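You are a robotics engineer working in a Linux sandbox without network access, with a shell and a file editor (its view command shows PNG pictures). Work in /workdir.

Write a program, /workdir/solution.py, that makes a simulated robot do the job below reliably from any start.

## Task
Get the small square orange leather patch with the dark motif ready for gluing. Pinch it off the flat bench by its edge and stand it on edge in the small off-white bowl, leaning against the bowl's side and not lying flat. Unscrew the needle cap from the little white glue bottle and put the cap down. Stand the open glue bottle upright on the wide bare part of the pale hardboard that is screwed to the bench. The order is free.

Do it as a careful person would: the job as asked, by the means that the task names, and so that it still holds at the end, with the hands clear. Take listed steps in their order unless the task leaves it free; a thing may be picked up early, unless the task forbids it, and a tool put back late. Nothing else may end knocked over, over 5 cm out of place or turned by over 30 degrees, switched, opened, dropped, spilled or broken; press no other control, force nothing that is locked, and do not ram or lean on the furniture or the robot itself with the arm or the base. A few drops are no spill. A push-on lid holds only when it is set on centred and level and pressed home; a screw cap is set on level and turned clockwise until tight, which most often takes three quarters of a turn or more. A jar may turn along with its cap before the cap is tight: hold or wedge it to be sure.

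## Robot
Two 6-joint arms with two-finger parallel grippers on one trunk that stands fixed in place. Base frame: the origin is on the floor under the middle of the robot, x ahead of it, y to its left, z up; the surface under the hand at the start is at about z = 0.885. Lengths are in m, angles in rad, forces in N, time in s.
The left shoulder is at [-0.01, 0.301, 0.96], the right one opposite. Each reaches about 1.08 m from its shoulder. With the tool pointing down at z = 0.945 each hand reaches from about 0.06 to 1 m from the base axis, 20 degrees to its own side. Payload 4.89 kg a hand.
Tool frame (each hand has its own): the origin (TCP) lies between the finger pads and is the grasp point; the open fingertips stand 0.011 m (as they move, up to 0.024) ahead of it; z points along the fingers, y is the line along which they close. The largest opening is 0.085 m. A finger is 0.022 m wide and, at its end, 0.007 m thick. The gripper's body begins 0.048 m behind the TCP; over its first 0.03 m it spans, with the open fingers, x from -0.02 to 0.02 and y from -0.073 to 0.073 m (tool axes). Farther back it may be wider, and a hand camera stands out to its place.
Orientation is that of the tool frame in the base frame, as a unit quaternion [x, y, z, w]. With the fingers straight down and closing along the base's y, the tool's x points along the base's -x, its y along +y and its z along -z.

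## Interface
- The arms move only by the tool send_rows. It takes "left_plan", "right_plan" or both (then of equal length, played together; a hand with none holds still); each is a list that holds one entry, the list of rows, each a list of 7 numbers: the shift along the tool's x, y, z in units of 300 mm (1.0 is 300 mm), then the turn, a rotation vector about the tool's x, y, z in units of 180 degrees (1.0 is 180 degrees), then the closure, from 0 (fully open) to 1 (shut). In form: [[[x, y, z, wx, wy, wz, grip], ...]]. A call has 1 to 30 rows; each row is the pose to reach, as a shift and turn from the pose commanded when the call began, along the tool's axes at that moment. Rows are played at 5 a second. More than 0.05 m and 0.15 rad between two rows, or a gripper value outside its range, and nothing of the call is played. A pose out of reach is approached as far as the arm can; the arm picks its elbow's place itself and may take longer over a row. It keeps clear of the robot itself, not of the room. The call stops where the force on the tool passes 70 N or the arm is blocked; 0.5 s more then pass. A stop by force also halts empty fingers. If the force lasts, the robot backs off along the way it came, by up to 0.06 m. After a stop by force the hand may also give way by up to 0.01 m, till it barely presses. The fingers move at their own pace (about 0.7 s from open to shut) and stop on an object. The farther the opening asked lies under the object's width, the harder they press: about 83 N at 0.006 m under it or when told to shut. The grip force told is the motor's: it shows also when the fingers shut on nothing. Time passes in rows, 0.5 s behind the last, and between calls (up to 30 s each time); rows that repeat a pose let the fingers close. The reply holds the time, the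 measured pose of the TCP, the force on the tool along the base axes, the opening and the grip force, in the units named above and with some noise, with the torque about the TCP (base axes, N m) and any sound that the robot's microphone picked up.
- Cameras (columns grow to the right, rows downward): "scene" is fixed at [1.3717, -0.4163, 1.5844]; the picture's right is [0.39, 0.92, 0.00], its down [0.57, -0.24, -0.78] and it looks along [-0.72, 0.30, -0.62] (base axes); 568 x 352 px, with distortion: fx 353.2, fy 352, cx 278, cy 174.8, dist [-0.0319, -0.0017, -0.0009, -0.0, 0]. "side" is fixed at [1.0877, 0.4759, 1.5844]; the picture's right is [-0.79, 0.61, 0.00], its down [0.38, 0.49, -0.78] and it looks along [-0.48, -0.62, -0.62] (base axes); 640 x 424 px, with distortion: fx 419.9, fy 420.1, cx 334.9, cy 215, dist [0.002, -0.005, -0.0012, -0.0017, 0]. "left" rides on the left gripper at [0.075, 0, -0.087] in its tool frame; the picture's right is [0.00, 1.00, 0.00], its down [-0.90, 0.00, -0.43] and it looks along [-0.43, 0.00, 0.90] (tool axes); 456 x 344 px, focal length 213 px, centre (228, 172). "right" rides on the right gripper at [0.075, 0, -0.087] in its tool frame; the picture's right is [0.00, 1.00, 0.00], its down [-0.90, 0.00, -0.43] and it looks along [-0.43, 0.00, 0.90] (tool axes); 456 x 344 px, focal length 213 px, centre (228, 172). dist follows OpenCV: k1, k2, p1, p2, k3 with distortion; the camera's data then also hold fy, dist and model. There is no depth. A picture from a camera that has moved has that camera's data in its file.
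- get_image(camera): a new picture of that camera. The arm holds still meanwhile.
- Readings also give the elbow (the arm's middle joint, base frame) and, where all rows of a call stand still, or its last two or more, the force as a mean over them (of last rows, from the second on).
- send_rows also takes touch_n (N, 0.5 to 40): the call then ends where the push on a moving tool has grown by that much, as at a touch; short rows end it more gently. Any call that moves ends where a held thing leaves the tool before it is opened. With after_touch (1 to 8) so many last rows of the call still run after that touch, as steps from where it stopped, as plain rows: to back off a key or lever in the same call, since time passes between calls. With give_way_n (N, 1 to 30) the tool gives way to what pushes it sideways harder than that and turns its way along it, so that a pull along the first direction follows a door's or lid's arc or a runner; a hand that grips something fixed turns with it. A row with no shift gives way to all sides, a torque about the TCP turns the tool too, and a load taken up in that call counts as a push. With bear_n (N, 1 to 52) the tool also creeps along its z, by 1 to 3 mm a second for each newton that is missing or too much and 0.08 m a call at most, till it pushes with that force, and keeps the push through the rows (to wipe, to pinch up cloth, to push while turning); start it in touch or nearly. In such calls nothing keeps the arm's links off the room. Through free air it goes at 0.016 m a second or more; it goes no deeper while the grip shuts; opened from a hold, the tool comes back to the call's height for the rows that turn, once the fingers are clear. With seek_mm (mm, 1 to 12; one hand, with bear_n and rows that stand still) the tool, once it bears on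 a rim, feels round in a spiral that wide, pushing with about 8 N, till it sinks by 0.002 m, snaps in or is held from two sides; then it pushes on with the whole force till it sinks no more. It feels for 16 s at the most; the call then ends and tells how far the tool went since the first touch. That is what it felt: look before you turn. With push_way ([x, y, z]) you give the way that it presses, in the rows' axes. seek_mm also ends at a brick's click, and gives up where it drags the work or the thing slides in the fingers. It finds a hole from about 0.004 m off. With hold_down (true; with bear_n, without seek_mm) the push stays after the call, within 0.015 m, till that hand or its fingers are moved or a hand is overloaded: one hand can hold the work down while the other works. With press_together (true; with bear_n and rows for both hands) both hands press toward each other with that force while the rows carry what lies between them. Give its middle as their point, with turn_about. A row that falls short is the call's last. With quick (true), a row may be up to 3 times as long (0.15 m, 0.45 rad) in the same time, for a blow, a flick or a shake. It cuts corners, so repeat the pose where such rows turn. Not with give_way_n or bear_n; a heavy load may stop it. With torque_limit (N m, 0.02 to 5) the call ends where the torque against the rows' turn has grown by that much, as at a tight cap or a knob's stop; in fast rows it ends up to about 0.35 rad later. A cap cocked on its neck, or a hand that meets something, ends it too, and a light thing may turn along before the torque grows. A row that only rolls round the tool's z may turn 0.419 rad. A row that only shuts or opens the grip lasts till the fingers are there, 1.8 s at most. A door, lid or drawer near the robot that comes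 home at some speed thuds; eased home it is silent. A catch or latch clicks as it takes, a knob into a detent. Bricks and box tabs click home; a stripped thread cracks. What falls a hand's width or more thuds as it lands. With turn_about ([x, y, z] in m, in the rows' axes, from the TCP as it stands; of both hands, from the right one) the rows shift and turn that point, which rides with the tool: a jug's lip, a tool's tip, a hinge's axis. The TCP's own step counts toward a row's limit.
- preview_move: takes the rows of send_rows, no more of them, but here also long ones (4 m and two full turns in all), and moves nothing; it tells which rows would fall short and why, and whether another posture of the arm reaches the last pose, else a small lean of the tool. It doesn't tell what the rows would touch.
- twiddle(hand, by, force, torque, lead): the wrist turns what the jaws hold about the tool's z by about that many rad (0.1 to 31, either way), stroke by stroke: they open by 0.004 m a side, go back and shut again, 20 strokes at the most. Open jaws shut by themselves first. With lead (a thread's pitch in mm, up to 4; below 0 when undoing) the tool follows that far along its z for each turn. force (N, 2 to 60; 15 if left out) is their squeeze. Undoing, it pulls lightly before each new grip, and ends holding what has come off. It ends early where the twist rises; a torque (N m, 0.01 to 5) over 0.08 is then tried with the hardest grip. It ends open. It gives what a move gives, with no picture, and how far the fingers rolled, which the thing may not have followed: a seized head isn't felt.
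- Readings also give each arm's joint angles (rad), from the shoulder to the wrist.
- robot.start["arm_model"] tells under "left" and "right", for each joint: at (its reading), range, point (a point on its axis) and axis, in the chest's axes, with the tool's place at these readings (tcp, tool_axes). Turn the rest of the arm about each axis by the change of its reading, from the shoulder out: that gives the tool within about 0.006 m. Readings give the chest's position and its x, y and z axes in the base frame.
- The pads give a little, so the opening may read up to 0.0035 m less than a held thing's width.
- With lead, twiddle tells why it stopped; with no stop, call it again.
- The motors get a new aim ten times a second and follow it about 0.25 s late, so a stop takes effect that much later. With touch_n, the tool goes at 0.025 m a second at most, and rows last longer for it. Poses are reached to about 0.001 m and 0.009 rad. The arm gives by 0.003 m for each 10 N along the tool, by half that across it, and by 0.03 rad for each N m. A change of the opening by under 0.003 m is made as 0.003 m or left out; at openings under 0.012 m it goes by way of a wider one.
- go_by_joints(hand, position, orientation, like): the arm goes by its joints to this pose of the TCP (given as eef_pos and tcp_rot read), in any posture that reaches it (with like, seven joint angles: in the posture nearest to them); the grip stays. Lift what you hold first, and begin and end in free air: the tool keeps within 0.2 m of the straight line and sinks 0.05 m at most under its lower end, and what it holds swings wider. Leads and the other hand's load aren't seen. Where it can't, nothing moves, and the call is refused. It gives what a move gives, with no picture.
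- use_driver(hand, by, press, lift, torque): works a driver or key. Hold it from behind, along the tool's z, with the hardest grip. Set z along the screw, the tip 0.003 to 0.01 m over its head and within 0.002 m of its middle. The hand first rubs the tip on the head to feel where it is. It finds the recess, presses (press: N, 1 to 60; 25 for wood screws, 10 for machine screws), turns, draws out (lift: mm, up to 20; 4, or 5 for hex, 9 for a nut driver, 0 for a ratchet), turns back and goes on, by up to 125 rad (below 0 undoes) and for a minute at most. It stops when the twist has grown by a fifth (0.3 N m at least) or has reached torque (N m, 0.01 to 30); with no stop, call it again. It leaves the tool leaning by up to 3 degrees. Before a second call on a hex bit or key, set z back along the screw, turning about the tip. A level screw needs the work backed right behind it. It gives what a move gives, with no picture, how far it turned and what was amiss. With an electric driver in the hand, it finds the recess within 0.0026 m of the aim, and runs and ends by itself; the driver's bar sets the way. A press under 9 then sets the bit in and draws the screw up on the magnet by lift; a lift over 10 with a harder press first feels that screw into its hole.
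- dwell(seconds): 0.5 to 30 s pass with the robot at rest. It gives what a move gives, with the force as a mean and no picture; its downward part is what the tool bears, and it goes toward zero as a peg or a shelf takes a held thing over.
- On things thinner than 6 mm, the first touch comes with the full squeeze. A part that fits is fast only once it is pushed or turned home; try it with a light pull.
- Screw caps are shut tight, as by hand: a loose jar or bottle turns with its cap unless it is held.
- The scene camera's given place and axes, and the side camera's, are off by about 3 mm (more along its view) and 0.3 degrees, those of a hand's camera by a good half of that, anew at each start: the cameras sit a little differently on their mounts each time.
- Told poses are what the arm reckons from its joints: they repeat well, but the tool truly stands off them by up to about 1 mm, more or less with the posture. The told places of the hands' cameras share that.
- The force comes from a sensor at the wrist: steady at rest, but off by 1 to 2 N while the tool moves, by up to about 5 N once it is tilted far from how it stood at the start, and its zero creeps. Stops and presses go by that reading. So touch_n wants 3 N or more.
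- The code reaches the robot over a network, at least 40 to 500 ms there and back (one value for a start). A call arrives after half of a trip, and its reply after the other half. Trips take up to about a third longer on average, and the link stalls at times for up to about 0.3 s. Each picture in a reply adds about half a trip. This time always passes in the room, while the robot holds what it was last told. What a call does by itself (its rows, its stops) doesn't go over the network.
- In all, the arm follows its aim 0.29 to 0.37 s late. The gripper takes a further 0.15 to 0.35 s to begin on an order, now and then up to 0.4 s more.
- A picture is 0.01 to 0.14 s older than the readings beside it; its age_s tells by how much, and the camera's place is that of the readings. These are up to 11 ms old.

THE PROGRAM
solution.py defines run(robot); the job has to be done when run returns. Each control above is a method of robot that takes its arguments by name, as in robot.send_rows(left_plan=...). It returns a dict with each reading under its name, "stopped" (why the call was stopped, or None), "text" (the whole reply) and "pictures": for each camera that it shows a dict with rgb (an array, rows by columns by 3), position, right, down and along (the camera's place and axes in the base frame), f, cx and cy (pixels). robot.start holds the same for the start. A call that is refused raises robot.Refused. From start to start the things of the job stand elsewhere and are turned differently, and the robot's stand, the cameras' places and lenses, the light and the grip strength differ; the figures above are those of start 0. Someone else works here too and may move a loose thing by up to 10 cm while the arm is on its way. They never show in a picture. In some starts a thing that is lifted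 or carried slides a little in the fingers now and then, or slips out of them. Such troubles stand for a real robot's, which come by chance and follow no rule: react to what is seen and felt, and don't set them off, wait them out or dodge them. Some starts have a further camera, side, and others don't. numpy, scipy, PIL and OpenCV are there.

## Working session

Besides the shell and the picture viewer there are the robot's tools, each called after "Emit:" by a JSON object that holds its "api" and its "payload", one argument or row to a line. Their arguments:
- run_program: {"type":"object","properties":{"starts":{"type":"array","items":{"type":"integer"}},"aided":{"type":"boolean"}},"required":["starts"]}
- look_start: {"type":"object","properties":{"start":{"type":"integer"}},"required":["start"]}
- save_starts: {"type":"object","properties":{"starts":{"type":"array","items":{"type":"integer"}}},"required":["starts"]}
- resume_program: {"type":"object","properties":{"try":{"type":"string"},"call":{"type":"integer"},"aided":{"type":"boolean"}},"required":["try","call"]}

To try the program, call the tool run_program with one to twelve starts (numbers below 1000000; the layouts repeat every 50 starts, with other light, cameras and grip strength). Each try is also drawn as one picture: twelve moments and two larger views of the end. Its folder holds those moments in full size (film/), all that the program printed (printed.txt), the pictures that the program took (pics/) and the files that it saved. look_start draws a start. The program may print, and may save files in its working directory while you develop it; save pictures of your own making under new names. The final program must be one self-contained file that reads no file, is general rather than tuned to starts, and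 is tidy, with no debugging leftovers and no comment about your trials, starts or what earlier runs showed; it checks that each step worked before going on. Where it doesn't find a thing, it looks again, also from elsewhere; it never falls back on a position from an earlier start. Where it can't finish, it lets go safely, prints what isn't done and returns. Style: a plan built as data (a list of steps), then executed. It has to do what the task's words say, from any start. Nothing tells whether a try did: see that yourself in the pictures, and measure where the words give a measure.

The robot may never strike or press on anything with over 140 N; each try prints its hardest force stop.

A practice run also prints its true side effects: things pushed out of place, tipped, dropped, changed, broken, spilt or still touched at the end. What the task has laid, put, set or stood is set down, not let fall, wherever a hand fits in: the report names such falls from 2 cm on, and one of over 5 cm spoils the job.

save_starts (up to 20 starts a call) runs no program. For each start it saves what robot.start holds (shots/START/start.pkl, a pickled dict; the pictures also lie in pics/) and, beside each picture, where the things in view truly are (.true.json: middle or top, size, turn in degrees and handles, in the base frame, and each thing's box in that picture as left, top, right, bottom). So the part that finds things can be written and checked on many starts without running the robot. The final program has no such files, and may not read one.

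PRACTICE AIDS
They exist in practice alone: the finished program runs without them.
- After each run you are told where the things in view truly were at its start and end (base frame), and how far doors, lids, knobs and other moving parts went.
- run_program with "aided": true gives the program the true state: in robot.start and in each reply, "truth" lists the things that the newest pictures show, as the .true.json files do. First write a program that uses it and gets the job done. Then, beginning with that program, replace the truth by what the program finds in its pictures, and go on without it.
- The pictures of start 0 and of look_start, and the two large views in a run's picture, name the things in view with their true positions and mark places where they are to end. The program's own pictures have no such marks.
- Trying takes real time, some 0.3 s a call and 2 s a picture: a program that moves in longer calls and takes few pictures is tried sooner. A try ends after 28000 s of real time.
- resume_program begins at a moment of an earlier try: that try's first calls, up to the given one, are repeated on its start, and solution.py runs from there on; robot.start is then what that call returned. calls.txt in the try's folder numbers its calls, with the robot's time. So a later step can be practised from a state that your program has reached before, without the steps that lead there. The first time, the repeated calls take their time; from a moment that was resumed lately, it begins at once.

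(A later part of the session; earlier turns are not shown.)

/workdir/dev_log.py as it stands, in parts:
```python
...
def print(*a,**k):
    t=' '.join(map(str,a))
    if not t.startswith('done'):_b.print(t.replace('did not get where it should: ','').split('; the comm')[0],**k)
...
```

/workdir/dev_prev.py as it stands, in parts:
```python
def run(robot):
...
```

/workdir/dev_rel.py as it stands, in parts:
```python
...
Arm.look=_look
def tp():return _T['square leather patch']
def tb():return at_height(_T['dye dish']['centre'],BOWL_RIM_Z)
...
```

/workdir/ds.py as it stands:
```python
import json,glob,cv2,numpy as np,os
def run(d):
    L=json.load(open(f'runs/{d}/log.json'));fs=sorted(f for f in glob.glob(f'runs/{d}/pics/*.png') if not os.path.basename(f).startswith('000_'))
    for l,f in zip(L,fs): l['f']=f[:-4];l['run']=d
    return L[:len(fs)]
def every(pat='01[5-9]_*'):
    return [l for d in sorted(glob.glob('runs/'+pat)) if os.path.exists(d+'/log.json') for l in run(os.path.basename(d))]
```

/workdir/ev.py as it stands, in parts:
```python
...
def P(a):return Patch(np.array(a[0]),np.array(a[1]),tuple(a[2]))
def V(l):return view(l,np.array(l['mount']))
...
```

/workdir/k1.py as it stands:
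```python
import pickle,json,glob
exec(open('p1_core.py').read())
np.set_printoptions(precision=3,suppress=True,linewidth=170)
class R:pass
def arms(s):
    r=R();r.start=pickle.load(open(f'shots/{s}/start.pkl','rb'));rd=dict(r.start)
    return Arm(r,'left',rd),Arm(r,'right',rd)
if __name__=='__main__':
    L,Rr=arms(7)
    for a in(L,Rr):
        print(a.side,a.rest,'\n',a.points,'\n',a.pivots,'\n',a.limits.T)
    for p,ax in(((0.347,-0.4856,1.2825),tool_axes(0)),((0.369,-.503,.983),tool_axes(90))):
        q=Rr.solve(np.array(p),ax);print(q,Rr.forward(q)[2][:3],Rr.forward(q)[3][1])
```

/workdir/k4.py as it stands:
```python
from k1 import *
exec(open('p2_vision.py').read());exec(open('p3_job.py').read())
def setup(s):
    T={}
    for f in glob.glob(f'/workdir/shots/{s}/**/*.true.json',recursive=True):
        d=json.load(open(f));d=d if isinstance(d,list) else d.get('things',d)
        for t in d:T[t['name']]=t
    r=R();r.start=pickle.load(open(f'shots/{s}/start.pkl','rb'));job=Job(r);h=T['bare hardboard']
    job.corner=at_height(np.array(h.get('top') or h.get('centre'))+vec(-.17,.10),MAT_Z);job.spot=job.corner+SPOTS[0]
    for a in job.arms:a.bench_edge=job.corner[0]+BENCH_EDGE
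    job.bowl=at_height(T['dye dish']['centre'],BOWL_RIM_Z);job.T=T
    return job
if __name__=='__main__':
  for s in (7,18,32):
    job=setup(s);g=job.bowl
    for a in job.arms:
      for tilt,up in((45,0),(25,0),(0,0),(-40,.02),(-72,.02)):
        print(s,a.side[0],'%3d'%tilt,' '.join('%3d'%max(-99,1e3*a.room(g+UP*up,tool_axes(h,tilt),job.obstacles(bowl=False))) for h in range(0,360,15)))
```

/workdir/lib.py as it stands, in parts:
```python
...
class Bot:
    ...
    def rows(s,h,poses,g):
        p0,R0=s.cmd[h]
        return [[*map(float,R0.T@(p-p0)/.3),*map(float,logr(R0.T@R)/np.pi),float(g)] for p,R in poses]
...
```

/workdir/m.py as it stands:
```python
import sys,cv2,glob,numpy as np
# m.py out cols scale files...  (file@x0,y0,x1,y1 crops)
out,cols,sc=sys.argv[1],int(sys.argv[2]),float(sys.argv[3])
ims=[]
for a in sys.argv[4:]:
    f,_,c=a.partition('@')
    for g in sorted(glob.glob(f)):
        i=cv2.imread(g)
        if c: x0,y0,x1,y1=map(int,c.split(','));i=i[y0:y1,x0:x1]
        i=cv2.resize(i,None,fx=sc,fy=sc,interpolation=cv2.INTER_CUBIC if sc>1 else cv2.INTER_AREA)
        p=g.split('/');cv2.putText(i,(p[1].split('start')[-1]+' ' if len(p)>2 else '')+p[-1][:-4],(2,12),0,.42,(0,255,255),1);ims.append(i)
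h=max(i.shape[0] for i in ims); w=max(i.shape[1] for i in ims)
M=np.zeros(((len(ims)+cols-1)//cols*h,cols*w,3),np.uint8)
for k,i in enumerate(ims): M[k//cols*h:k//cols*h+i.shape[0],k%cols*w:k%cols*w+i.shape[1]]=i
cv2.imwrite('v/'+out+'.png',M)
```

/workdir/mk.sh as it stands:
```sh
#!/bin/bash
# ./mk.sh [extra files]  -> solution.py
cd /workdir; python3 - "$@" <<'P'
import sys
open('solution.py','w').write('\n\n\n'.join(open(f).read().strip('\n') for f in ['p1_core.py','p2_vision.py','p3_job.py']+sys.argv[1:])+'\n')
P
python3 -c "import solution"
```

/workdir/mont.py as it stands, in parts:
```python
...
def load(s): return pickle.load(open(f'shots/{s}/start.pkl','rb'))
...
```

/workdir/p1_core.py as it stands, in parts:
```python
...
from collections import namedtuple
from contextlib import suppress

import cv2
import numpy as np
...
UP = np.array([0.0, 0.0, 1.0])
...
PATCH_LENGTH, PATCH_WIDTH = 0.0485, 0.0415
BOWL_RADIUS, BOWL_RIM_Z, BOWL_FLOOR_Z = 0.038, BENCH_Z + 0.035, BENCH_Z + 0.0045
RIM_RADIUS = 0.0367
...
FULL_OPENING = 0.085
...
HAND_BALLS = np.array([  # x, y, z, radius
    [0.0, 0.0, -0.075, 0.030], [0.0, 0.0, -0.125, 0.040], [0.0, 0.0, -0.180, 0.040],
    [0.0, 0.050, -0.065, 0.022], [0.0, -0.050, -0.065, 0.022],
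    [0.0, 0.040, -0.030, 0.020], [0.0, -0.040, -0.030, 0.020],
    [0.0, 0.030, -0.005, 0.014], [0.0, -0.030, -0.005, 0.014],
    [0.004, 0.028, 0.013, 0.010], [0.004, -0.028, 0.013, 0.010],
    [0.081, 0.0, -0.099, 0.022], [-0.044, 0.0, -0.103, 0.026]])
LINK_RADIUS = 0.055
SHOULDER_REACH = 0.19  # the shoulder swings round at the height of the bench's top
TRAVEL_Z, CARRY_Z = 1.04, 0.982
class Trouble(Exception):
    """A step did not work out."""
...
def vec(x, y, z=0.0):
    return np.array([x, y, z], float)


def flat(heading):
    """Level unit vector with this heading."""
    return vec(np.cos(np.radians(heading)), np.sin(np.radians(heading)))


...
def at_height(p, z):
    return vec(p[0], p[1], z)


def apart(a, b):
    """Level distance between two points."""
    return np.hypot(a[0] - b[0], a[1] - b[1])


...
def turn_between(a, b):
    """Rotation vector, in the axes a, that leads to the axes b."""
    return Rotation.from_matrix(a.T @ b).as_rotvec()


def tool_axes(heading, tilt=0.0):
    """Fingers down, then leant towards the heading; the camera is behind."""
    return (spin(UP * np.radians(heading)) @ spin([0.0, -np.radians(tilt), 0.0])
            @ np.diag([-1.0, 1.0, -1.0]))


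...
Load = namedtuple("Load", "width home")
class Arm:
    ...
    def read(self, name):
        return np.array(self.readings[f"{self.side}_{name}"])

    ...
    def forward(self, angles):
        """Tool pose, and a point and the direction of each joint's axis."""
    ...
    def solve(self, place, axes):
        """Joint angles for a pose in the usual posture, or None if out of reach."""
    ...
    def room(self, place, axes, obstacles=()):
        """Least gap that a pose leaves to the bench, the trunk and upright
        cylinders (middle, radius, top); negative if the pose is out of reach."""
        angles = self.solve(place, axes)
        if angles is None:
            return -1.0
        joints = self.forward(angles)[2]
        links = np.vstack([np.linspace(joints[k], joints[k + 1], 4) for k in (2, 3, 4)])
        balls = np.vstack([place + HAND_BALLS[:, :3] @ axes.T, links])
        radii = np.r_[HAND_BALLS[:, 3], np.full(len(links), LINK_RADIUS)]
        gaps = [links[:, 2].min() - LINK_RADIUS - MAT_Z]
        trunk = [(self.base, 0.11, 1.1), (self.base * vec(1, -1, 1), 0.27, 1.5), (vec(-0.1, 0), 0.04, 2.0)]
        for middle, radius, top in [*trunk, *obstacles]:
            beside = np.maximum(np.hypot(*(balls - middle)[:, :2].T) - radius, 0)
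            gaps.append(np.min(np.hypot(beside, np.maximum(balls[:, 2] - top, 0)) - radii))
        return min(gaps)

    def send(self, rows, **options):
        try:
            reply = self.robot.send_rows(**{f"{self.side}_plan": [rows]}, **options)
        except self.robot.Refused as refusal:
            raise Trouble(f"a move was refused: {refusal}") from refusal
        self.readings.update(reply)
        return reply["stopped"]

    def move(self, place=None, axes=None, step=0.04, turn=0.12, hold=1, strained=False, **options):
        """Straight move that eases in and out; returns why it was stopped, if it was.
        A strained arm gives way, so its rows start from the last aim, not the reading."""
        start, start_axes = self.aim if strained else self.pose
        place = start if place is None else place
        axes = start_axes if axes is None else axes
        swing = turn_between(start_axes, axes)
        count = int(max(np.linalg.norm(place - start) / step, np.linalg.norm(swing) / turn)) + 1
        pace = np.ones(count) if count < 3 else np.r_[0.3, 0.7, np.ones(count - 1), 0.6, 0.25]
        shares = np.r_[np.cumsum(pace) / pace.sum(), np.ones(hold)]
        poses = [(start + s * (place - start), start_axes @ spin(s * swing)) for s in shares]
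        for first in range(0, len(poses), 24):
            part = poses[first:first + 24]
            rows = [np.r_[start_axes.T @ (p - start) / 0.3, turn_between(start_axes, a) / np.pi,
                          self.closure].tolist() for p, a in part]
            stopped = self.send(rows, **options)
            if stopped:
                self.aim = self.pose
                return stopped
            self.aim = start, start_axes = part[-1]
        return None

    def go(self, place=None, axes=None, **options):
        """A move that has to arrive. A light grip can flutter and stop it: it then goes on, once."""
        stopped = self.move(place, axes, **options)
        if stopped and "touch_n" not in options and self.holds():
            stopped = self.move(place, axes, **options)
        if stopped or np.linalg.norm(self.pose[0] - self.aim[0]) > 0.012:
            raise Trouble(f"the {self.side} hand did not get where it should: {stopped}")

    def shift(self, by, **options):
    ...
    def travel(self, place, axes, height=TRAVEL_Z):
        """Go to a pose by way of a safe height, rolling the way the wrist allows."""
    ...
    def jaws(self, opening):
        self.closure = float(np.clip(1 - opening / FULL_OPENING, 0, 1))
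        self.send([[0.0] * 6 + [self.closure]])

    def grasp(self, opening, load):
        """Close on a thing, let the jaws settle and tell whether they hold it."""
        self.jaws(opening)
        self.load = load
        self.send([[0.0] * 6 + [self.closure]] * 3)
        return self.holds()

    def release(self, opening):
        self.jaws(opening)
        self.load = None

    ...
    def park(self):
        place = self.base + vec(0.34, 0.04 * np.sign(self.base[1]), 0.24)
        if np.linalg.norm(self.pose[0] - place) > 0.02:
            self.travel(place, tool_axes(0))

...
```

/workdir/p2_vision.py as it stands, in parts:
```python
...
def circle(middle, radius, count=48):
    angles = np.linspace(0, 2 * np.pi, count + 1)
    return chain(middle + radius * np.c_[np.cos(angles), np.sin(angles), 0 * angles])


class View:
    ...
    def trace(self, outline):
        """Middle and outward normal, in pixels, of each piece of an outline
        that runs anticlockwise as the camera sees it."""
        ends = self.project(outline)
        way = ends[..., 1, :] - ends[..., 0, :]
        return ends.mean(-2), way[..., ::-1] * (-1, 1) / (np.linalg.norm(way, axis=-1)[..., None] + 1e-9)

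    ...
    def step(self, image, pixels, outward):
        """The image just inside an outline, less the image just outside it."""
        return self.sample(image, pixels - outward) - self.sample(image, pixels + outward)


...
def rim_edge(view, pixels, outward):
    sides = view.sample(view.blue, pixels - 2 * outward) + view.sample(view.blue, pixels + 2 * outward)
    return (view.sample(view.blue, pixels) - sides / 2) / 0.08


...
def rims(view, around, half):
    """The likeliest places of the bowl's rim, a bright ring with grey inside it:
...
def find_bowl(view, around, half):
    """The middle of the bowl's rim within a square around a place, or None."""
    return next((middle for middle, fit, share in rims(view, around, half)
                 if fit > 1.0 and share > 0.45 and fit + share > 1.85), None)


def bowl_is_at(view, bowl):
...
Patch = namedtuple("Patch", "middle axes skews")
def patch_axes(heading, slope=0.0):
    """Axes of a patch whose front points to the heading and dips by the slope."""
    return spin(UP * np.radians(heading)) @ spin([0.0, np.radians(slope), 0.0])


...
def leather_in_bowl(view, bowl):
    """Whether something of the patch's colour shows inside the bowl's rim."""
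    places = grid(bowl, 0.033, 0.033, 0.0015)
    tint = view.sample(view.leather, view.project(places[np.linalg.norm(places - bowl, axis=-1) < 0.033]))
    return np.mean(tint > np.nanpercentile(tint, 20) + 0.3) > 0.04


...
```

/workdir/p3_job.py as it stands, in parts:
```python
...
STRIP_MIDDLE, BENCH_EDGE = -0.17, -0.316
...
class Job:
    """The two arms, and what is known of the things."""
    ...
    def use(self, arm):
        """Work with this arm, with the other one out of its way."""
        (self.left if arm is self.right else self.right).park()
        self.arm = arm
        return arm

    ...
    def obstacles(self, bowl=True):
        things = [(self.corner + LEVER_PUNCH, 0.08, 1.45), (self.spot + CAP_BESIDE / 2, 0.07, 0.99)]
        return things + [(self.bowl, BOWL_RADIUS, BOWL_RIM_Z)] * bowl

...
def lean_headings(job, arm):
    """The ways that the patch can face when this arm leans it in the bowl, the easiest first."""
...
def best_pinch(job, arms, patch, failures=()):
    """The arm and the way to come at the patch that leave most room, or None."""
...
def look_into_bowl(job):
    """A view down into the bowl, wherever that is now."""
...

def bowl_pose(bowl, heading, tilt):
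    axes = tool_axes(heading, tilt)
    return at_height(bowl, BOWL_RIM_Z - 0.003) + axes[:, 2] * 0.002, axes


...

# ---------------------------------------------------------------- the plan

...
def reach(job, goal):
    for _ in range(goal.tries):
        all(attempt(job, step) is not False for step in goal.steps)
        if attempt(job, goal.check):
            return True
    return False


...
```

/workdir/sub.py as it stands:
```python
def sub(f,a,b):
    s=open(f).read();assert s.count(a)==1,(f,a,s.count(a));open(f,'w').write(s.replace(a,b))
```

```bash
cd /workdir && cat ev.py at.py; cat > h5.py <<'P'
from ev import *
import warnings;warnings.simplefilter('ignore')
A=[l for l in every('040_start5') if 278<l['t']<299 or 135<l['t']<136]
for l in A:
    v=V(l);b=np.array(l['truth']['dye dish']['centre'])
    print(round(l['t'],1),l['via'][0],[(round(apart(m,b)*1e3,1),round(f,2),round(s,2)) for m,f,s in rims(v,np.array(l['p']),.15)])
P
python3 h5.py
```

```text
import json,glob,cv2,numpy as np,sys,time
from ds import every
exec(open('p1_core.py').read());exec(open('p2_vision.py').read())
def pic(f):
    c=json.load(open(f+'.json'));c['rgb']=cv2.imread(f+'.png')[:,:,::-1].copy();return c
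def view(l,mount=np.zeros(3)):
    v=View(pic(l['f']),(np.array(l['p']),np.array(l['R'])),l['w'],mount);v.f=l['f'];return v
def draw(v,outs,size=120,half=None,gamma=.7):
    i=cv2.imread(v.f+'.png');i=(255*(i/255.)**gamma).astype(np.uint8);px=np.concatenate([v.project(o).reshape(-1,2) for o in outs]);c=(px.min(0)+px.max(0))/2
    r=half or (px.max(0)-px.min(0)).max()*.62;s=size/2/r;M=np.array([[s,0,size/2-s*c[0]],[0,s,size/2-s*c[1]]])
    i=cv2.warpAffine(i,M,(size,size),flags=cv2.INTER_CUBIC)
    for o,col in zip(outs,((0,255,0),(255,0,255),(0,255,255))):
        for p in v.project(o).mean(-2):q=M@[*p,1];cv2.circle(i,(int(q[0]*16),int(q[1]*16)),12,col,-1,cv2.LINE_AA,4)
    return i
def sheet(ims,n,out='v/a.png'):
    h,w=ims[0].shape[:2];M=np.zeros(((len(ims)+n-1)//n*h,n*w,3),np.uint8)
    for k,i in enumerate(ims):M[k//n*h:k//n*h+h,k%n*w:k%n*w+w]=i
    cv2.imwrite(out,M)
np.set_printoptions(precision=1,suppress=True,linewidth=170)
import ds
SH=[];_snap=snap
def snap(*a,**k):
    r=_snap(*a,**k);SH.append(r);return r
def P(a):return Patch(np.array(a[0]),np.array(a[1]),tuple(a[2]))
def V(l):return view(l,np.array(l['mount']))
def stat(name,rows,n=None):
    a=np.array(rows,float);f=lambda x:' '.join('%.2f'%y for y in x);print(name,len(rows),'/',n,'| mean',f(a.mean(0)),'| sd',f(a.std(0)),'| min',f(a.min(0)),'| max',f(a.max(0))) if len(rows) else print(name,'none of',n)
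import glob,json,sys,subprocess
def pics(run):
    out=[];k=0;fs=sorted((f for f in glob.glob(f'runs/{run}/pics/*.png') if '/000_' not in f),key=lambda f:int(f.split('/')[-1].split('_')[0]))
    for l in open(f'runs/{run}/calls.txt'):
        c,t,_,w=l.split()[:4]
        if w=='get_image':out.append((float(t),fs[min(k,len(fs)-1)]));k+=1
    return out
if __name__=='__main__':
    fs=[];n=int(sys.argv[3])
    for f in sorted(glob.glob(f'runs/{sys.argv[1]}/errs.json')):
        run=f.split('/')[1];P=pics(run)
        for t,b,m in json.load(open(f)):
            if sys.argv[2] in m:
                i=max(j for j,p in enumerate(P) if p[0]<t+1);fs+=[P[min(j,len(P)-1)][1] for j in range(i-n+2,i+2)];print(run,t,round(t-P[i][0]),end='; ')
    subprocess.run(['python3','m.py','a',sys.argv[4],sys.argv[5]]+fs)
135.6 look_into_bowl [(np.float64(3.5), np.float64(1.83), np.float64(0.9)), (np.float64(125.5), np.float64(1.11), np.float64(0.56)), (np.float64(131.8), np.float64(1.1), np.float64(0.5))]
278.9 hover_by_bowl [(np.float64(1.0), np.float64(1.23), np.float64(0.85)), (np.float64(121.1), np.float64(0.8), np.float64(0.27)), (np.float64(120.7), np.float64(0.79), np.float64(0.46))]
278.9 lower_into_bowl [(np.float64(1.0), np.float64(1.23), np.float64(0.85)), (np.float64(114.4), np.float64(0.89), np.float64(0.35)), (np.float64(126.5), np.float64(0.83), np.float64(0.23))]
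282.2 lower_into_bowl [(np.float64(0.8), np.float64(1.15), np.float64(0.83)), (np.float64(158.4), np.float64(0.98), np.float64(0.31)), (np.float64(168.6), np.float64(0.96), np.float64(0.31))]
285.0 lower_into_bowl [(np.float64(117.4), np.float64(1.4), np.float64(0.35)), (np.float64(124.0), np.float64(1.18), np.float64(0.42)), (np.float64(0.7), np.float64(1.09), np.float64(0.6))]
287.8 hover_by_bowl [(np.float64(0.9), np.float64(1.11), np.float64(0.81)), (np.float64(115.3), np.float64(0.92), np.float64(0.38)), (np.float64(119.6), np.float64(0.89), np.float64(0.31))]
290.8 hover_by_bowl [(np.float64(167.6), np.float64(1.08), np.float64(0.48)), (np.float64(154.9), np.float64(1.06), np.float64(0.5)), (np.float64(173.3), np.float64(1.06), np.float64(0.4))]
294.5 hover_by_bowl [(np.float64(176.9), np.float64(0.98), np.float64(0.52)), (np.float64(173.1), np.float64(0.94), np.float64(0.42)), (np.float64(166.4), np.float64(0.8), np.float64(0.38))]
297.6 hover_by_bowl [(np.float64(0.4), np.float64(1.07), np.float64(0.88)), (np.float64(133.2), np.float64(0.87), np.float64(0.31)), (np.float64(130.2), np.float64(0.86), np.float64(0.35))]
```

```bash
cd /workdir && python3 - <<'P'
from ev import *
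import subprocess
A=[l for l in every('040_start5') if 278<l['t']<299]
subprocess.run(['python3','m.py','a','3','0.9']+[l['f']+'.png' for l in (A[0],A[2],A[3],A[4],A[5],A[6])])
P
```

```text
(no output)
```

View /workdir/v/a.png

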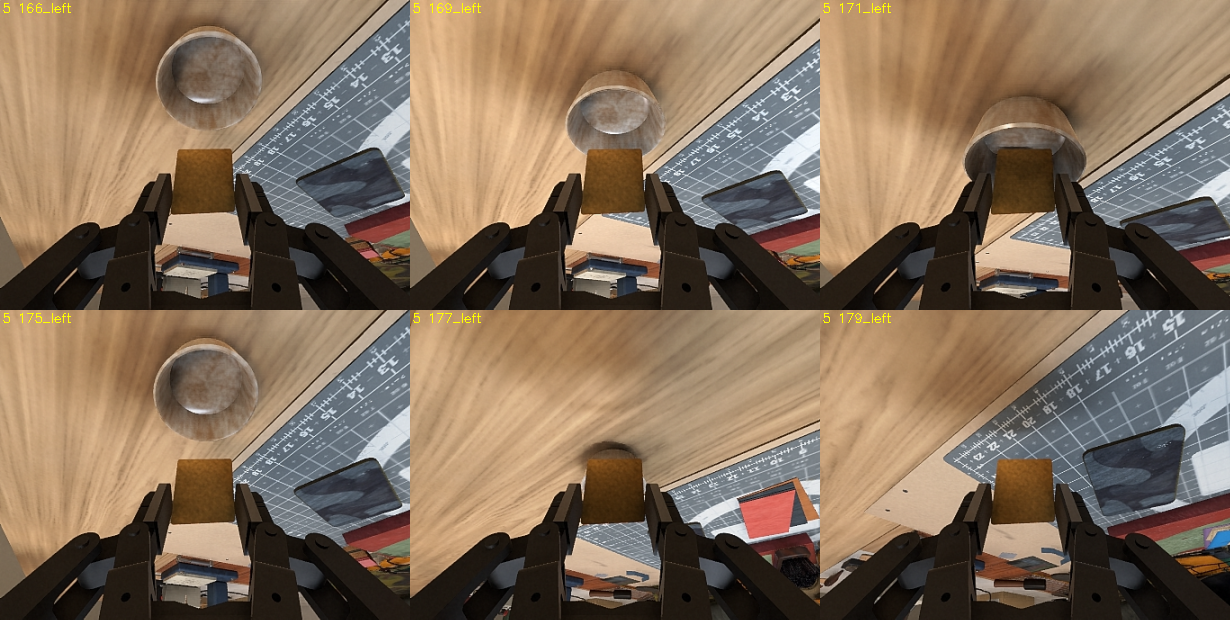

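```bash
cd /workdir && cat ds.py; cat > h6.py <<'P'
from ev import *
import warnings,pickle;warnings.simplefilter('ignore')
from multiprocessing import Pool
def feats(v,m):
    ring=circle(m,RIM_RADIUS,32);px,o=v.trace(ring)
    bright=np.clip(rim_edge(v,px,o),-.5,1);grey=np.clip(-v.step(v.warm,px,4*o)/.12,-.5,1)
    n=max(np.isfinite(bright+grey).sum(),22)
    b15=np.clip(rim_edge(v,px,1.5*o),-.5,1)
    return [np.nansum(bright)/n,np.nansum(grey)/n,np.nansum(b15)/n,np.isfinite(bright+grey).sum()]
def one(l):
    out=[]
    for f in l['found']:
        if f[0]!='find_bowl':continue
        v=V(l);b=np.array(l['truth']['dye dish']['centre']) if 'dye dish' in l['truth'] else np.zeros(3)
        half={'lookouts':.3,'hover_by_bowl':.15,'look_into_bowl':.03}.get(l['via'][0])
        if not half:continue
        for m,fit,s in rims(v,np.array(f[2]),half):out.append((l['run'],l['t'],l['via'][0],apart(m,b)*1e3,fit,s,*feats(v,m)))
    return out
if __name__=='__main__':
    A=[l for p in('030_*','034_*','037_*','040_*') for l in every(p) if any(f[0]=='find_bowl' for f in l['found'])];print(len(A))
    with Pool(2) as p:R=sum(p.map(one,A,4),[])
    pickle.dump(R,open('bowlstats.pkl','wb'))
P
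time OMP_NUM_THREADS=1 python3 h6.py; python3 - <<'P'
import pickle,numpy as np
np.set_printoptions(precision=2,suppress=True,linewidth=170)
R=pickle.load(open('/workdir/bowlstats.pkl','rb'))
for via in('lookouts','hover_by_bowl','look_into_bowl'):
    T=np.array([r[4:] for r in R if r[2]==via and r[3]<6]);F=np.array([r[4:] for r in R if r[2]==via and r[3]>15])
    print(via,len(T),len(F),'fit share bright grey b15 n')
    print(' true p0,2,10',np.percentile(T,[0,2,10],axis=0))
    if len(F):print(' false p100,98,90',np.percentile(F,[100,98,90],axis=0))
P
```

```text
import json,glob,cv2,numpy as np,os
def run(d):
    L=json.load(open(f'runs/{d}/log.json'));fs=sorted(f for f in glob.glob(f'runs/{d}/pics/*.png') if not os.path.basename(f).startswith('000_'))
    for l,f in zip(L,fs): l['f']=f[:-4];l['run']=d
    return L[:len(fs)]
def every(pat='01[5-9]_*'):
    return [l for d in sorted(glob.glob('runs/'+pat)) if os.path.exists(d+'/log.json') for l in run(os.path.basename(d))]
385
lookouts 96 195 fit share bright grey b15 n
 true p0,2,10 [[ 1.19  0.9   0.93  0.12  0.93 28.  ]
 [ 1.44  0.93  0.94  0.52  0.94 32.  ]
 [ 1.57  0.98  0.96  0.63  0.96 32.  ]]
 false p100,98,90 [[ 1.36  0.75  0.72  0.88  0.74 32.  ]
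 [ 1.29  0.67  0.67  0.87  0.68 32.  ]
 [ 1.2   0.56  0.6   0.73  0.62 32.  ]]
hover_by_bowl 60 134 fit share bright grey b15 n
 true p0,2,10 [[ 0.96  0.46  0.36  0.37  0.56 14.  ]
 [ 0.99  0.67  0.48  0.46  0.61 23.8 ]
 [ 1.29  0.85  0.71  0.56  0.79 32.  ]]
 false p100,98,90 [[ 1.36  0.56  0.55  0.89  0.63 32.  ]
 [ 1.3   0.48  0.51  0.87  0.58 32.  ]
 [ 1.14  0.44  0.4   0.81  0.47 29.7 ]]
look_into_bowl 221 192 fit share bright grey b15 n
 true p0,2,10 [[ 0.5   0.1  -0.14  0.37 -0.11 30.  ]
 [ 0.65  0.24 -0.02  0.45 -0.08 32.  ]
 [ 1.26  0.75  0.67  0.56  0.7  32.  ]]
 false p100,98,90 [[ 0.7   0.42  0.33  0.51  0.51 32.  ]
 [ 0.67  0.34  0.29  0.46  0.38 32.  ]
 [ 0.61  0.27  0.25  0.41  0.31 32.  ]]
real	0m45.654s
user	1m28.322s
sys	0m0.944s
```

```bash
cd /workdir && python3 - <<'P'
import pickle,numpy as np
R=pickle.load(open('/workdir/bowlstats.pkl','rb'))
# best true candidate per picture, and the worst false ones
best={}
for r in R:
    if r[3]<6:
        k=(r[0],r[1]);sc=r[5]+r[8]+.5*r[7]
        if k not in best or sc>best[k][0]:best[k]=(sc,r)
f=lambda sc,r:print('%.2f'%sc,r[0],round(r[1]),r[2][:5],'d%.1f'%r[3],' '.join('%.2f'%x for x in r[4:]))
for sc,r in sorted(best.values(),key=lambda x:x[0])[:10]:f(sc,r)
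print()
for sc,r in sorted([(r[5]+r[8]+.5*r[7],r) for r in R if r[3]>8],key=lambda x:-x[0])[:8]:f(sc,r)
P
```

```text
0.87 034_start20 484 look_ d5.9 0.50 0.44 0.17 0.58 0.14 32.00
1.34 040_start20 193 hover d1.2 1.12 0.46 0.55 0.56 0.60 14.00
1.56 040_start5 198 look_ d0.6 1.36 0.73 0.26 0.87 0.39 32.00
1.64 040_start5 448 look_ d3.1 1.11 0.77 0.51 0.58 0.58 32.00
1.64 040_start20 197 hover d3.2 1.26 0.71 0.51 0.75 0.56 32.00
1.67 034_start20 332 look_ d1.6 1.15 0.75 0.69 0.43 0.71 32.00
1.69 040_start5 449 look_ d3.4 1.15 0.81 0.53 0.58 0.58 32.00
1.69 030_start13 293 look_ d1.7 1.26 0.75 0.71 0.57 0.65 32.00
1.72 040_start5 308 hover d0.5 0.96 0.90 0.36 0.37 0.64 32.00
1.72 040_start20 221 look_ d3.1 1.27 0.75 0.64 0.63 0.66 32.00

1.66 030_start7 794 looko d353.8 1.36 0.69 0.50 0.86 0.55 32.00
1.58 040_start2 212 looko d224.0 1.09 0.73 0.70 0.47 0.62 28.00
1.52 030_start7 662 looko d351.9 1.25 0.56 0.43 0.80 0.56 32.00
1.52 030_start7 761 looko d335.8 1.18 0.54 0.54 0.68 0.64 26.00
1.50 040_start5 339 looko d206.9 1.12 0.75 0.68 0.46 0.52 26.00
1.48 030_start7 662 looko d335.4 1.21 0.54 0.53 0.66 0.61 27.00
1.47 030_start9 269 looko d166.7 1.14 0.50 0.66 0.48 0.73 20.00
1.47 030_start7 695 looko d334.8 1.18 0.54 0.52 0.67 0.60 27.00
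```

```bash
cd /workdir && python3 - <<'P'
import pickle,numpy as np
np.set_printoptions(precision=2,suppress=True,linewidth=170)
R=pickle.load(open('/workdir/bowlstats.pkl','rb'))
for w in(.2,.35,.5):
  for via in('lookouts','hover_by_bowl','look_into_bowl'):
    best={}
    for r in R:
        if r[2]==via and r[3]<5:best[r[:2]]=max(best.get(r[:2],0),r[5]+w*r[4])
    F=sorted(r[5]+w*r[4] for r in R if r[2]==via and r[3]>5)
    print(w,via[:6],np.sort(list(best.values()))[:6],np.array(F[::-1][:6]))
P
```

```text
0.2 lookou [1.22 1.22 1.26 1.27 1.27 1.28] [0.97 0.96 0.95 0.91 0.89 0.85]
0.2 hover_ [0.68 0.96 0.99 0.99 1.07 1.09] [1.37 0.77 0.73 0.71 0.7  0.69]
0.2 look_i [0.97 0.98 0.99 1.   1.   1.  ] [0.56 0.55 0.55 0.54 0.54 0.54]
0.35 lookou [1.39 1.47 1.48 1.49 1.5  1.5 ] [1.17 1.14 1.11 1.09 1.06 1.01]
0.35 hover_ [0.85 1.15 1.15 1.22 1.23 1.23] [1.67 0.93 0.91 0.88 0.88 0.87]
0.35 look_i [1.15 1.16 1.17 1.19 1.19 1.2 ] [0.66 0.64 0.64 0.64 0.63 0.63]
0.5 lookou [1.57 1.7  1.7  1.71 1.72 1.74] [1.37 1.31 1.27 1.26 1.23 1.19]
0.5 hover_ [1.02 1.3  1.34 1.37 1.38 1.47] [1.96 1.12 1.09 1.08 1.06 1.04]
0.5 look_i [1.32 1.33 1.37 1.38 1.38 1.39] [0.77 0.75 0.73 0.73 0.73 0.73]
```

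```bash
cd /workdir && python3 - <<'P'
from sub import sub
sub('p2_vision.py','''    """The middle of the bowl's rim within a square around a place, or None."""
    return next((middle for middle, fit, share in rims(view, around, half)
                 if fit > 1.0 and share > 0.45 and fit + share > 1.85), None)
''','''    """The middle of the bowl's rim within a square around a place, or None.
    The wider the search, the better the fit has to be."""
    middle, fit, share = max(rims(view, around, half), key=lambda rim: 0.2 * rim[1] + rim[2], default=(None, 0, 0))
    return middle if 0.2 * fit + share > 0.65 + 1.4 * half else None
''')
P
cat > h7.py <<'P'
from ev import *
import warnings;warnings.simplefilter('ignore')
for pat in('030_*','034_*','037_*','039_*','040_*'):
  A=every(pat);prev=None
  for l in A:
    if l['via'][0]!='lower_into_bowl':prev=None;continue
    F={f[0]:f[1] for f in l['found']}
    h=F.get('find_held_patch')
    if not h:print(l['run'],l['t'],'held none');prev=None;continue
    p=P(h);foot=p.middle+p.axes[:,0]*PATCH_LENGTH/2
    if prev is None:prev=foot;continue
    d=(foot-prev)*1e3
    if np.linalg.norm(d)>1.8 or F.get('bowl_is_at') is False:print(l['run'],round(l['t']),'z%.3f'%l['p'][2],'along/side/out',p.axes.T@d,F.get('bowl_is_at'))
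P
python3 h7.py
```

```text
040_start5 285 z0.945 along/side/out [0.4 0.1 4.2] None
```

```bash
cd /workdir; cat > k6.py <<'P'
from k4 import *
np.set_printoptions(precision=3,suppress=True,linewidth=170)
for s,h,b in((2,135,vec(.4088,-.1724)),(20,135,vec(.4336,-.111)),(5,150,vec(.3975,-.0285))):
    job=setup(s);a=job.right
    for t in(-50,-62,-72):
        p,ax=bowl_pose(b,h,t);p=p+UP*.02;q=a.solve(p,ax);J=a.forward(q)[2]
        balls=p+HAND_BALLS[:,:3]@ax.T
        fore=np.linspace(J[2],J[3],30);up=np.linspace(J[1],J[2],30)
        d=np.linalg.norm(balls[:,None]-fore,axis=-1).min(1)-HAND_BALLS[:,3]
        print(s,t,q.round(2),'hand-forearm',d.min().round(3),d.argmin(),'wrist-upper',np.linalg.norm(J[3:,None]-up,axis=-1).min().round(3),'w2',J[4],'w1',J[3])
print(a.points,a.pivots)
P
python3 k6.py
```

```text
2 -50 [ 0.73  0.14  0.    2.29  2.49  2.44 -1.65] hand-forearm 0.091 1 wrist-upper 0.299 w2 [ 0.205 -0.109  1.085] w1 [ 0.29  -0.204  1.085]
2 -62 [ 0.8   0.23  0.    2.3   2.5   2.65 -1.54] hand-forearm 0.076 1 wrist-upper 0.297 w2 [ 0.189 -0.094  1.052] w1 [ 0.281 -0.183  1.052]
2 -72 [ 0.84  0.31  0.    2.29  2.44  2.82 -1.4 ] hand-forearm 0.068 1 wrist-upper 0.298 w2 [ 0.181 -0.084  1.027] w1 [ 0.276 -0.169  1.027]
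20 -50 [ 0.79  0.26  0.    2.11  2.35  2.44 -1.56] hand-forearm 0.087 11 wrist-upper 0.343 w2 [ 0.233 -0.052  1.092] w1 [ 0.324 -0.141  1.092]
20 -62 [ 0.85  0.34  0.    2.1   2.32  2.65 -1.43] hand-forearm 0.074 11 wrist-upper 0.343 w2 [ 0.218 -0.036  1.062] w1 [ 0.314 -0.12   1.062]
20 -72 [ 0.88  0.4   0.    2.09  2.19  2.81 -1.26] hand-forearm 0.065 11 wrist-upper 0.345 w2 [ 0.211 -0.024  1.04 ] w1 [ 0.31  -0.104  1.04 ]
5 -50 [ 0.95  0.31  0.    2.08  2.49  2.44 -1.71] hand-forearm 0.091 1 wrist-upper 0.348 w2 [ 0.181 -0.018  1.08 ] w1 [ 0.284 -0.091  1.08 ]
5 -62 [ 1.01  0.39  0.    2.09  2.55  2.65 -1.65] hand-forearm 0.077 1 wrist-upper 0.346 w2 [ 0.161 -0.007  1.043] w1 [ 0.268 -0.075  1.043]
5 -72 [ 1.04  0.47  0.    2.09  2.58  2.83 -1.59] hand-forearm 0.063 3 wrist-upper 0.345 w2 [ 0.149 -0.001  1.01 ] w1 [ 0.259 -0.065  1.01 ]
[[ 0.06  -0.42   0.96 ]
 [ 0.044 -0.283  0.96 ]
 [ 0.044 -0.283  0.96 ]
 [ 0.038 -0.415  1.385]
 [ 0.425 -0.37   1.432]
 [ 0.41  -0.244  1.432]
 [ 0.509 -0.233  1.332]] [[ 0.     0.     1.   ]
 [-0.116  0.993  0.   ]
 [ 0.     0.     0.   ]
 [-0.116  0.993  0.   ]
 [ 0.116 -0.993  0.   ]
 [-0.993 -0.116  0.002]
 [-0.001 -0.001 -1.   ]]
```

```bash
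cd /workdir && python3 - <<'P'
from sub import sub
sub('p1_core.py','''        cylinders (middle, radius, top); negative if the pose is out of reach."""
        angles = self.solve(place, axes)
        if angles is None:
            return -1.0
        joints = self.forward(angles)[2]
        links = np.vstack([np.linspace(joints[k], joints[k + 1], 4) for k in (2, 3, 4)])
        balls = np.vstack([place + HAND_BALLS[:, :3] @ axes.T, links])
        radii = np.r_[HAND_BALLS[:, 3], np.full(len(links), LINK_RADIUS)]
''','''        cylinders (middle, radius, top); negative if the arm can't take the pose."""
        angles = self.solve(place, axes)
        if angles is None:
            return -1.0
        joints, hand = self.forward(angles)[2], place + HAND_BALLS[:, :3] @ axes.T
        to_forearm = np.linalg.norm(hand - np.linspace(joints[2], joints[3], 20)[:, None], axis=-1)
        if np.min(to_forearm - HAND_BALLS[:, 3]) < FOREARM_GAP:
            return -1.0
        links = np.vstack([np.linspace(joints[k], joints[k + 1], 4) for k in (2, 3, 4)])
        balls, radii = np.vstack([hand, links]), np.r_[HAND_BALLS[:, 3], np.full(len(links), LINK_RADIUS)]
''')
sub('p1_core.py','LINK_RADIUS = 0.055\n','LINK_RADIUS, FOREARM_GAP = 0.055, 0.08\n')
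sub('p1_core.py','''    def send(self, rows, **options):
''','''    def rows(self, start, poses):
        place, axes = start
        return [np.r_[axes.T @ (p - place) / 0.3, turn_between(axes, a) / np.pi, self.closure].tolist()
                for p, a in poses]

    def can_follow(self, poses):
        reply = self.robot.preview_move(**{f"{self.side}_plan": [self.rows(self.pose, poses)]})
        return "fall short" not in reply["text"]

    def send(self, rows, **options):
''')
sub('p1_core.py','''        start, start_axes = self.aim if strained else self.pose
''','''        begin = start, start_axes = self.aim if strained else self.pose
''')
sub('p1_core.py','''            rows = [np.r_[start_axes.T @ (p - start) / 0.3, turn_between(start_axes, a) / np.pi,
                          self.closure].tolist() for p, a in part]
            stopped = self.send(rows, **options)
            if stopped:
                self.aim = self.pose
                return stopped
            self.aim = start, start_axes = part[-1]
''','''            stopped = self.send(self.rows(begin, part), **options)
            if stopped:
                self.aim = self.pose
                return stopped
            self.aim = begin = part[-1]
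''')
sub('p1_core.py','''        if stopped or np.linalg.norm(self.pose[0] - self.aim[0]) > 0.012:
            raise Trouble(f"the {self.side} hand did not get where it should: {stopped}")
''','''        (here, now), (aim, wanted) = self.pose, self.aim
        if stopped or np.linalg.norm(here - aim) > 0.012 or np.linalg.norm(turn_between(now, wanted)) > 0.07:
            raise Trouble(f"the {self.side} hand did not get where it should: {stopped or 'it fell short'}")
''')
s=open('p3_job.py').read()
a=s.index('def bowl_pose(');b=s.index('# ---------------------------------------------------------------- the plan')
s=s[:a]+'''def bowl_moves(job, heading, stations, cost=0.0):
    """Merit, arm and tool poses of each way to take the bowl through the stations (place, lift, tilt)."""
    path = []
    for bowl, lift, tilt in stations:
        axes = tool_axes(heading, tilt)
        path.append((at_height(bowl, BOWL_RIM_Z - 0.003 + lift) + axes[:, 2] * 0.002, axes))
    way_in, way_out = ((place - axes[:, 2] * 0.07, axes) for place, axes in (path[0], path[-1]))
    poses = [way_in, *path, way_out] + [(at_height(place, TRAVEL_Z), axes) for place, axes in (way_in, way_out)]
    for arm in job.arms:
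        rooms = list(takewhile(lambda room: room > 0, (arm.room(*pose, job.obstacles(bowl=False)) for pose in poses)))
        if len(rooms) == len(poses):
            yield min(*rooms, 0.03) - cost, arm, [way_in, *path, way_out]


def move_bowl(job, moves):
    """By the best move that the arm can follow: grip the bowl across its rim, carry it and set it down."""
    for _, arm, (way_in, first, *carry, last, way_out) in sorted(moves, key=lambda move: -move[0])[:5]:
        job.use(arm).jaws(FULL_OPENING)
        arm.travel(*way_in)
        if arm.can_follow([first, *carry, last, way_out]):
            break
    else:
        raise Trouble("there is no room to move the bowl")
    arm.go(*first, step=0.005, touch_n=6)
    if not arm.grasp(0.069, Load(2 * BOWL_RADIUS, first)):
        raise Trouble("the hand did not get hold of the bowl")
    for pose in carry:
        arm.go(*pose, step=0.012, turn=0.1, hold=2)
    arm.move(last[0] - UP * 0.001, step=0.003, touch_n=20)
    arm.release(FULL_OPENING)
    arm.go(*way_out, step=0.01)


def shift_bowl(job, goal):
    move_bowl(job, [move for tilt in (0, 30) for heading in range(0, 360, 30) for move in bowl_moves(
        job, heading, [(job.bowl, 0, tilt), (job.bowl, 0.008, tilt), (goal, 0.008, tilt), (goal, 0, tilt)])])
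    job.bowl = goal
    look_into_bowl(job)
    if apart(job.bowl, goal) > 0.015:
        raise Trouble("the bowl did not get to its place")


def tipping_moves(job, bowl):
    """The ways to tip the bowl out over the bare strip from this place, and to bring it back."""
    moves = []
    for heading in range(0, 360, 15):
        ahead, landing = bowl + flat(heading) * 0.06, bowl + flat(heading) * 0.1
        x, y, _ = landing - job.corner
        if (abs(x - STRIP_MIDDLE) < 0.1 and -0.2 < y < 0.55
                and min(apart(point, landing) for point in np.linspace(bowl, job.bowl_home, 9)) > 0.08):
            stations = [(bowl, 0, 45), (bowl, 0.02, 45), (ahead, 0.02, 45), (ahead, 0.02, -15), (ahead, 0.02, -72),
                        (ahead, 0.035, -72), (bowl, 0.035, 45), (bowl, 0, 45)]
            moves += bowl_moves(job, heading, stations, cost=0.1 * abs(x - STRIP_MIDDLE))
    return moves


def empty_bowl(job):
    """No finger fits behind a patch that has slid flat in the bowl: tip it out, low over the
    bare bench. Where the arm has no room for that, the bowl is first moved towards the middle."""
    if not job.bowl_filled:
        return
    if job.bowl_home is None:
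        job.bowl_home = job.bowl
    middle = vec(job.corner[0] + STRIP_MIDDLE + 0.03, -0.08, BOWL_RIM_Z)
    places = np.linspace(job.bowl, middle, int(apart(job.bowl, middle) / 0.05) + 2)
    place = next((place for place in places if tipping_moves(job, place)), None)
    if place is None:
        raise Trouble("there is no room to tip the patch out of the bowl")
    if apart(place, job.bowl) > 0:
        shift_bowl(job, place)
    move_bowl(job, tipping_moves(job, job.bowl) or tipping_moves(job, place))
    job.bowl_filled = leather_in_bowl(look_into_bowl(job), job.bowl)
    if job.bowl_filled:
        raise Trouble("the patch is still in the bowl")


def put_bowl_back(job):
    if job.bowl_home is not None and job.bowl is not None:
        if apart(job.bowl, job.bowl_home) > 0.02:
            shift_bowl(job, job.bowl_home)
        job.bowl_home = None


'''+s[b:]
open('p3_job.py','w').write(s)
sub('p1_core.py','from contextlib import suppress\n','from contextlib import suppress\nfrom itertools import takewhile\n')
P
cat > k5.py <<'P'
from k4 import *
import time
for s in range(40):
    job=setup(s);job.bowl_home=job.bowl;t=time.time()
    middle = vec(job.corner[0] + STRIP_MIDDLE + 0.03, -0.08, BOWL_RIM_Z)
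    places = np.linspace(job.bowl, middle, int(apart(job.bowl, middle) / 0.05) + 2)
    place = next((place for place in places if tipping_moves(job, place)), None)
    if place is None:print(s,'NONE');continue
    b=tipping_moves(job,place);r=''
    if apart(place,job.bowl)>0:
        r=len([m for tl in(0,30) for h in range(0,360,30) for m in bowl_moves(job,h,[(job.bowl,0,tl),(place,0,tl)])])
    p=job.T['square leather patch'];arms=[a for a in job.arms if lean_headings(job,a)]
    pin=best_pinch(job,arms,Patch(np.array(p['centre']),patch_axes(p['yaw']+42),None))
    print(s,'%d'%(1e3*apart(place,job.bowl)),len(b),r,'' if pin else 'NOPINCH','%.0fs'%(time.time()-t),end=' | ')
P
cat k1.py | head -5; time python3 k5.py
```

```text
import pickle,json,glob
exec(open('p1_core.py').read())
np.set_printoptions(precision=3,suppress=True,linewidth=170)
class R:pass
def arms(s):
0 0 2   1s | 1 0 3   1s | 2 0 2   1s | 3 199 1 17  2s | 4 0 8   1s | 5 0 2   1s | 6 0 4   1s | 7 NONE
8 0 2   1s | 9 0 1   1s | 10 324 2 20  2s | 11 0 1   1s | 12 276 1 20  2s | 13 0 5   1s | 14 0 4   1s | 15 129 1 16  1s | 16 0 3   1s | 17 321 1 23  2s | 18 426 1 16  3s | 19 0 2   0s | 20 0 1  NOPINCH 1s | 21 143 1 15  1s | 22 0 2   1s | 23 222 1 15  2s | 24 0 4   1s | 25 0 3   1s | 26 87 1 17  1s | 27 0 3   1s | 28 0 5   1s | 29 0 3  NOPINCH 1s | 30 0 4   1s | 31 88 1 18  1s | 32 NONE
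33 0 2   1s | 34 0 2   1s | 35 0 10   1s | 36 0 3   1s | 37 NONE
38 0 4   1s | 39 0 13   1s | 
real	0m43.362s
user	0m43.304s
sys	0m0.079s
```

```bash
cd /workdir && cat > k7.py <<'P'
from k4 import *
from ds import every
np.set_printoptions(precision=2,suppress=True,linewidth=170)
def gap(a,p,ax):
    q=a.solve(p,ax)
    if q is None:return None
    J=a.forward(q)[2];balls=p+HAND_BALLS[:,:3]@ax.T
    d=np.linalg.norm(balls[:,None]-np.linspace(J[2],J[3],30),axis=-1).min(1)-HAND_BALLS[:,3]
    return round(d.min(),3),int(d.argmin()),q
job=setup(0);out=[]
for a in job.arms:a.bench_edge=1
for l in every('03[0479]_*')+every('036_*'):
    if l['via'][0] in('look_again',) and l['p'][2]<.912:
        g=gap(getattr(job,l['side']),np.array(l['p']),np.array(l['R']))
        if g:out.append((*g,l['run']))
for o in sorted(out,key=lambda o:o[0])[:8]:print(*o)
for s,h in((7,120),(14,300),(27,240)):
    M=[m for m in json.load(open(f'runs/040_start{s}/moves.json')) if m[1]=='move_bowl' and .945<m[6][2]<.955]
    print(s,gap(job.right,np.array(M[0][6])-UP*.015,tool_axes(h,-72)))
P
python3 k7.py
```

```text
0.055 11 [ 0.89  0.51  0.    1.67  1.53  2.34 -0.74] 030_start15
0.065 11 [ 0.57  0.21  0.    2.1   1.57  2.26 -0.61] 034_start20
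0.072 11 [ 0.72  0.36  0.    2.08  2.29  2.53 -1.39] 039_start74
0.097 11 [ 0.76  0.74  0.    1.23  1.1   2.04 -0.35] 039_start75
0.1 11 [ 0.81  0.94  0.    0.85  0.88  1.96 -0.28] 039_start72
0.113 11 [ 0.77  0.56  0.    1.52  1.19  1.95 -0.29] 030_start5
0.115 11 [ 0.65  0.7   0.    1.3   1.08  1.91 -0.25] 030_start13
0.115 11 [ 0.65  0.7   0.    1.3   1.07  1.91 -0.25] 034_start13
7 (np.float64(0.052), 11, array([ 0.68,  0.05,  0.  ,  2.52,  2.13,  2.79, -1.1 ]))
14 (np.float64(0.159), 2, array([-0.36,  0.05,  0.  ,  2.32,  1.2 ,  0.92,  0.25]))
27 (np.float64(0.169), 2, array([-0.96,  0.05,  0.  ,  2.36,  1.5 ,  0.53,  0.58]))
```

```bash
cd /workdir && cat > dev_prev.py <<'P'
import re,json
def run(robot):
    job=Job(robot);R=job.right;job.left.park();R.closure=.4;R.jaws(.05)
    q0=np.array([0.2,0.2,0,1.5,1.5,1.57,0.]);R.go(*R.forward(q0)[:2]);out=[]
    for sign in(1,-1):
      for q4 in(1.0,1.5,1.9,2.2,2.5,2.8,3.1):
        line=[]
        for q6 in(-2.6,-1.5,-.7,0.3,1.5):
            q=q0.copy();q[4]=q4;q[6]=q6;Q=list(np.linspace(q0,q,8)[1:]);W=1.57+sign*np.linspace(.3,1.4,23)
            for w in W:qq=q.copy();qq[5]=w;Q.append(qq)
            t=robot.preview_move(right_plan=[R.rows(R.pose,[R.forward(x)[:2] for x in Q])])['text']
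            m=re.search(r'short: row (\d+)',t);k=int(m.group(1)) if m else 0
            line.append('  - ' if not k else '%.2f'%Q[k-1][5]+('' if 'body' in t else '?'));out.append([q4,q6,sign,Q[k-1].tolist() if k else None,t])
        print(sign,q4,*line)
    json.dump(out,open('prev.json','w'))
P
./mk.sh dev_prev.py
```

```text
(no output)
```

Emit:
{"api": "run_program", "payload": {
  "starts": [19],
  "aided": true
}}

```text
start 19: the program ran to its end; ended at 15 s after 73 calls; force stops 0; side effects: none; picture: runs/042_start19/film.png
truly, at the start (base frame, m): square leather patch middle [0.487, -0.061, 0.886], turned -84.0 degrees; dye dish middle [0.324, -0.329, 0.903], turned -106.0 degrees; glue bottle middle [0.988, 0.141, 0.923], turned -90.0 degrees; bare hardboard top [0.76, -0.375, 0.888], turned -90.0 degrees; lever punch ram middle [0.76, -0.625, 1.066], slid to -0.0 (shut 0.0, open 0.036); rosette tooling stamp middle [0.725, -0.506, 0.893], turned -90.0 degrees; lever punch lever middle [0.788, -0.679, 1.221], turned to -0.0 degrees (shut 0.0, open 90.0); rounded leather panel middle [0.73, 0.263, 0.891], turned -89.0 degrees; rounded leather panel middle [0.746, 0.242, 0.896], turned -85.0 degrees; rounded leather panel middle [0.736, 0.256, 0.893], turned -86.0 degrees; rounded leather panel middle [0.747, 0.247, 0.894], turned -83.0 degrees; leather pocket strip middle [0.753, 0.084, 0.89], turned -86.0 degrees; leather pocket strip middle [0.756, 0.075, 0.892], turned -90.0 degrees; leather pocket strip middle [0.765, 0.063, 0.894], turned -98.0 degrees; leather pocket strip middle [0.767, 0.062, 0.895], turned -98.0 degrees; rotary tool middle [0.726, 0.397, 0.9], turned -6.0 degrees
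truly, at the end (base frame, m): square leather patch middle [0.487, -0.061, 0.886], turned -84.0 degrees; dye dish middle [0.324, -0.329, 0.903], turned -106.0 degrees; glue bottle middle [0.988, 0.141, 0.923], turned -90.0 degrees; bare hardboard top [0.76, -0.375, 0.888], turned -90.0 degrees; camouflage wallet blank middle [0.778, -0.104, 0.892], turned -104.0 degrees; leather pocket strip middle [0.765, 0.063, 0.894], turned -98.0 degrees; leather pocket strip middle [0.767, 0.062, 0.895], turned -98.0 degrees; leather pocket strip middle [0.756, 0.075, 0.892], turned -90.0 degrees; leather pocket strip middle [0.753, 0.084, 0.89], turned -86.0 degrees; grid mat middle [0.829, 0.05, 0.889], turned -90.0 degrees; rosette tooling stamp middle [0.725, -0.506, 0.893], turned -90.0 degrees
truly, parts that move: lever punch ram slides from 0 (shut) to 36 (open) mm: -0 at the start, -0 to -0 on the way, -0 at the end; lever punch lever turns from 0 (shut) to 90 (open) degrees: -0 at the start, -0 to -0 on the way, -0 at the end; gauge lift key slides from 0 (shut) to 16 (open) mm: -0 at the start, -0 to -0 on the way, -0 at the end
1 1.0   -  2.82   -    -  2.77
1 1.5   -  2.82   -    -  2.77
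1 1.9   -  2.77   -    -  2.72
1 2.2   -  2.77   -    -  2.72
1 2.5   -  2.77   -    -  2.72
1 2.8   -  2.77   -    -  2.72
1 3.1   -  2.77   -    -  2.72
-1 1.0   -    -    -    -    - 
-1 1.5   -    -    -    -    - 
-1 1.9   -    -    -    -    - 
-1 2.2 0.27?   -    -    -    - 
-1 2.5 0.62?   -    -    -    - 
-1 2.8 0.87?   -    -    -    - 
-1 3.1 1.02?   -    -    -    -
```

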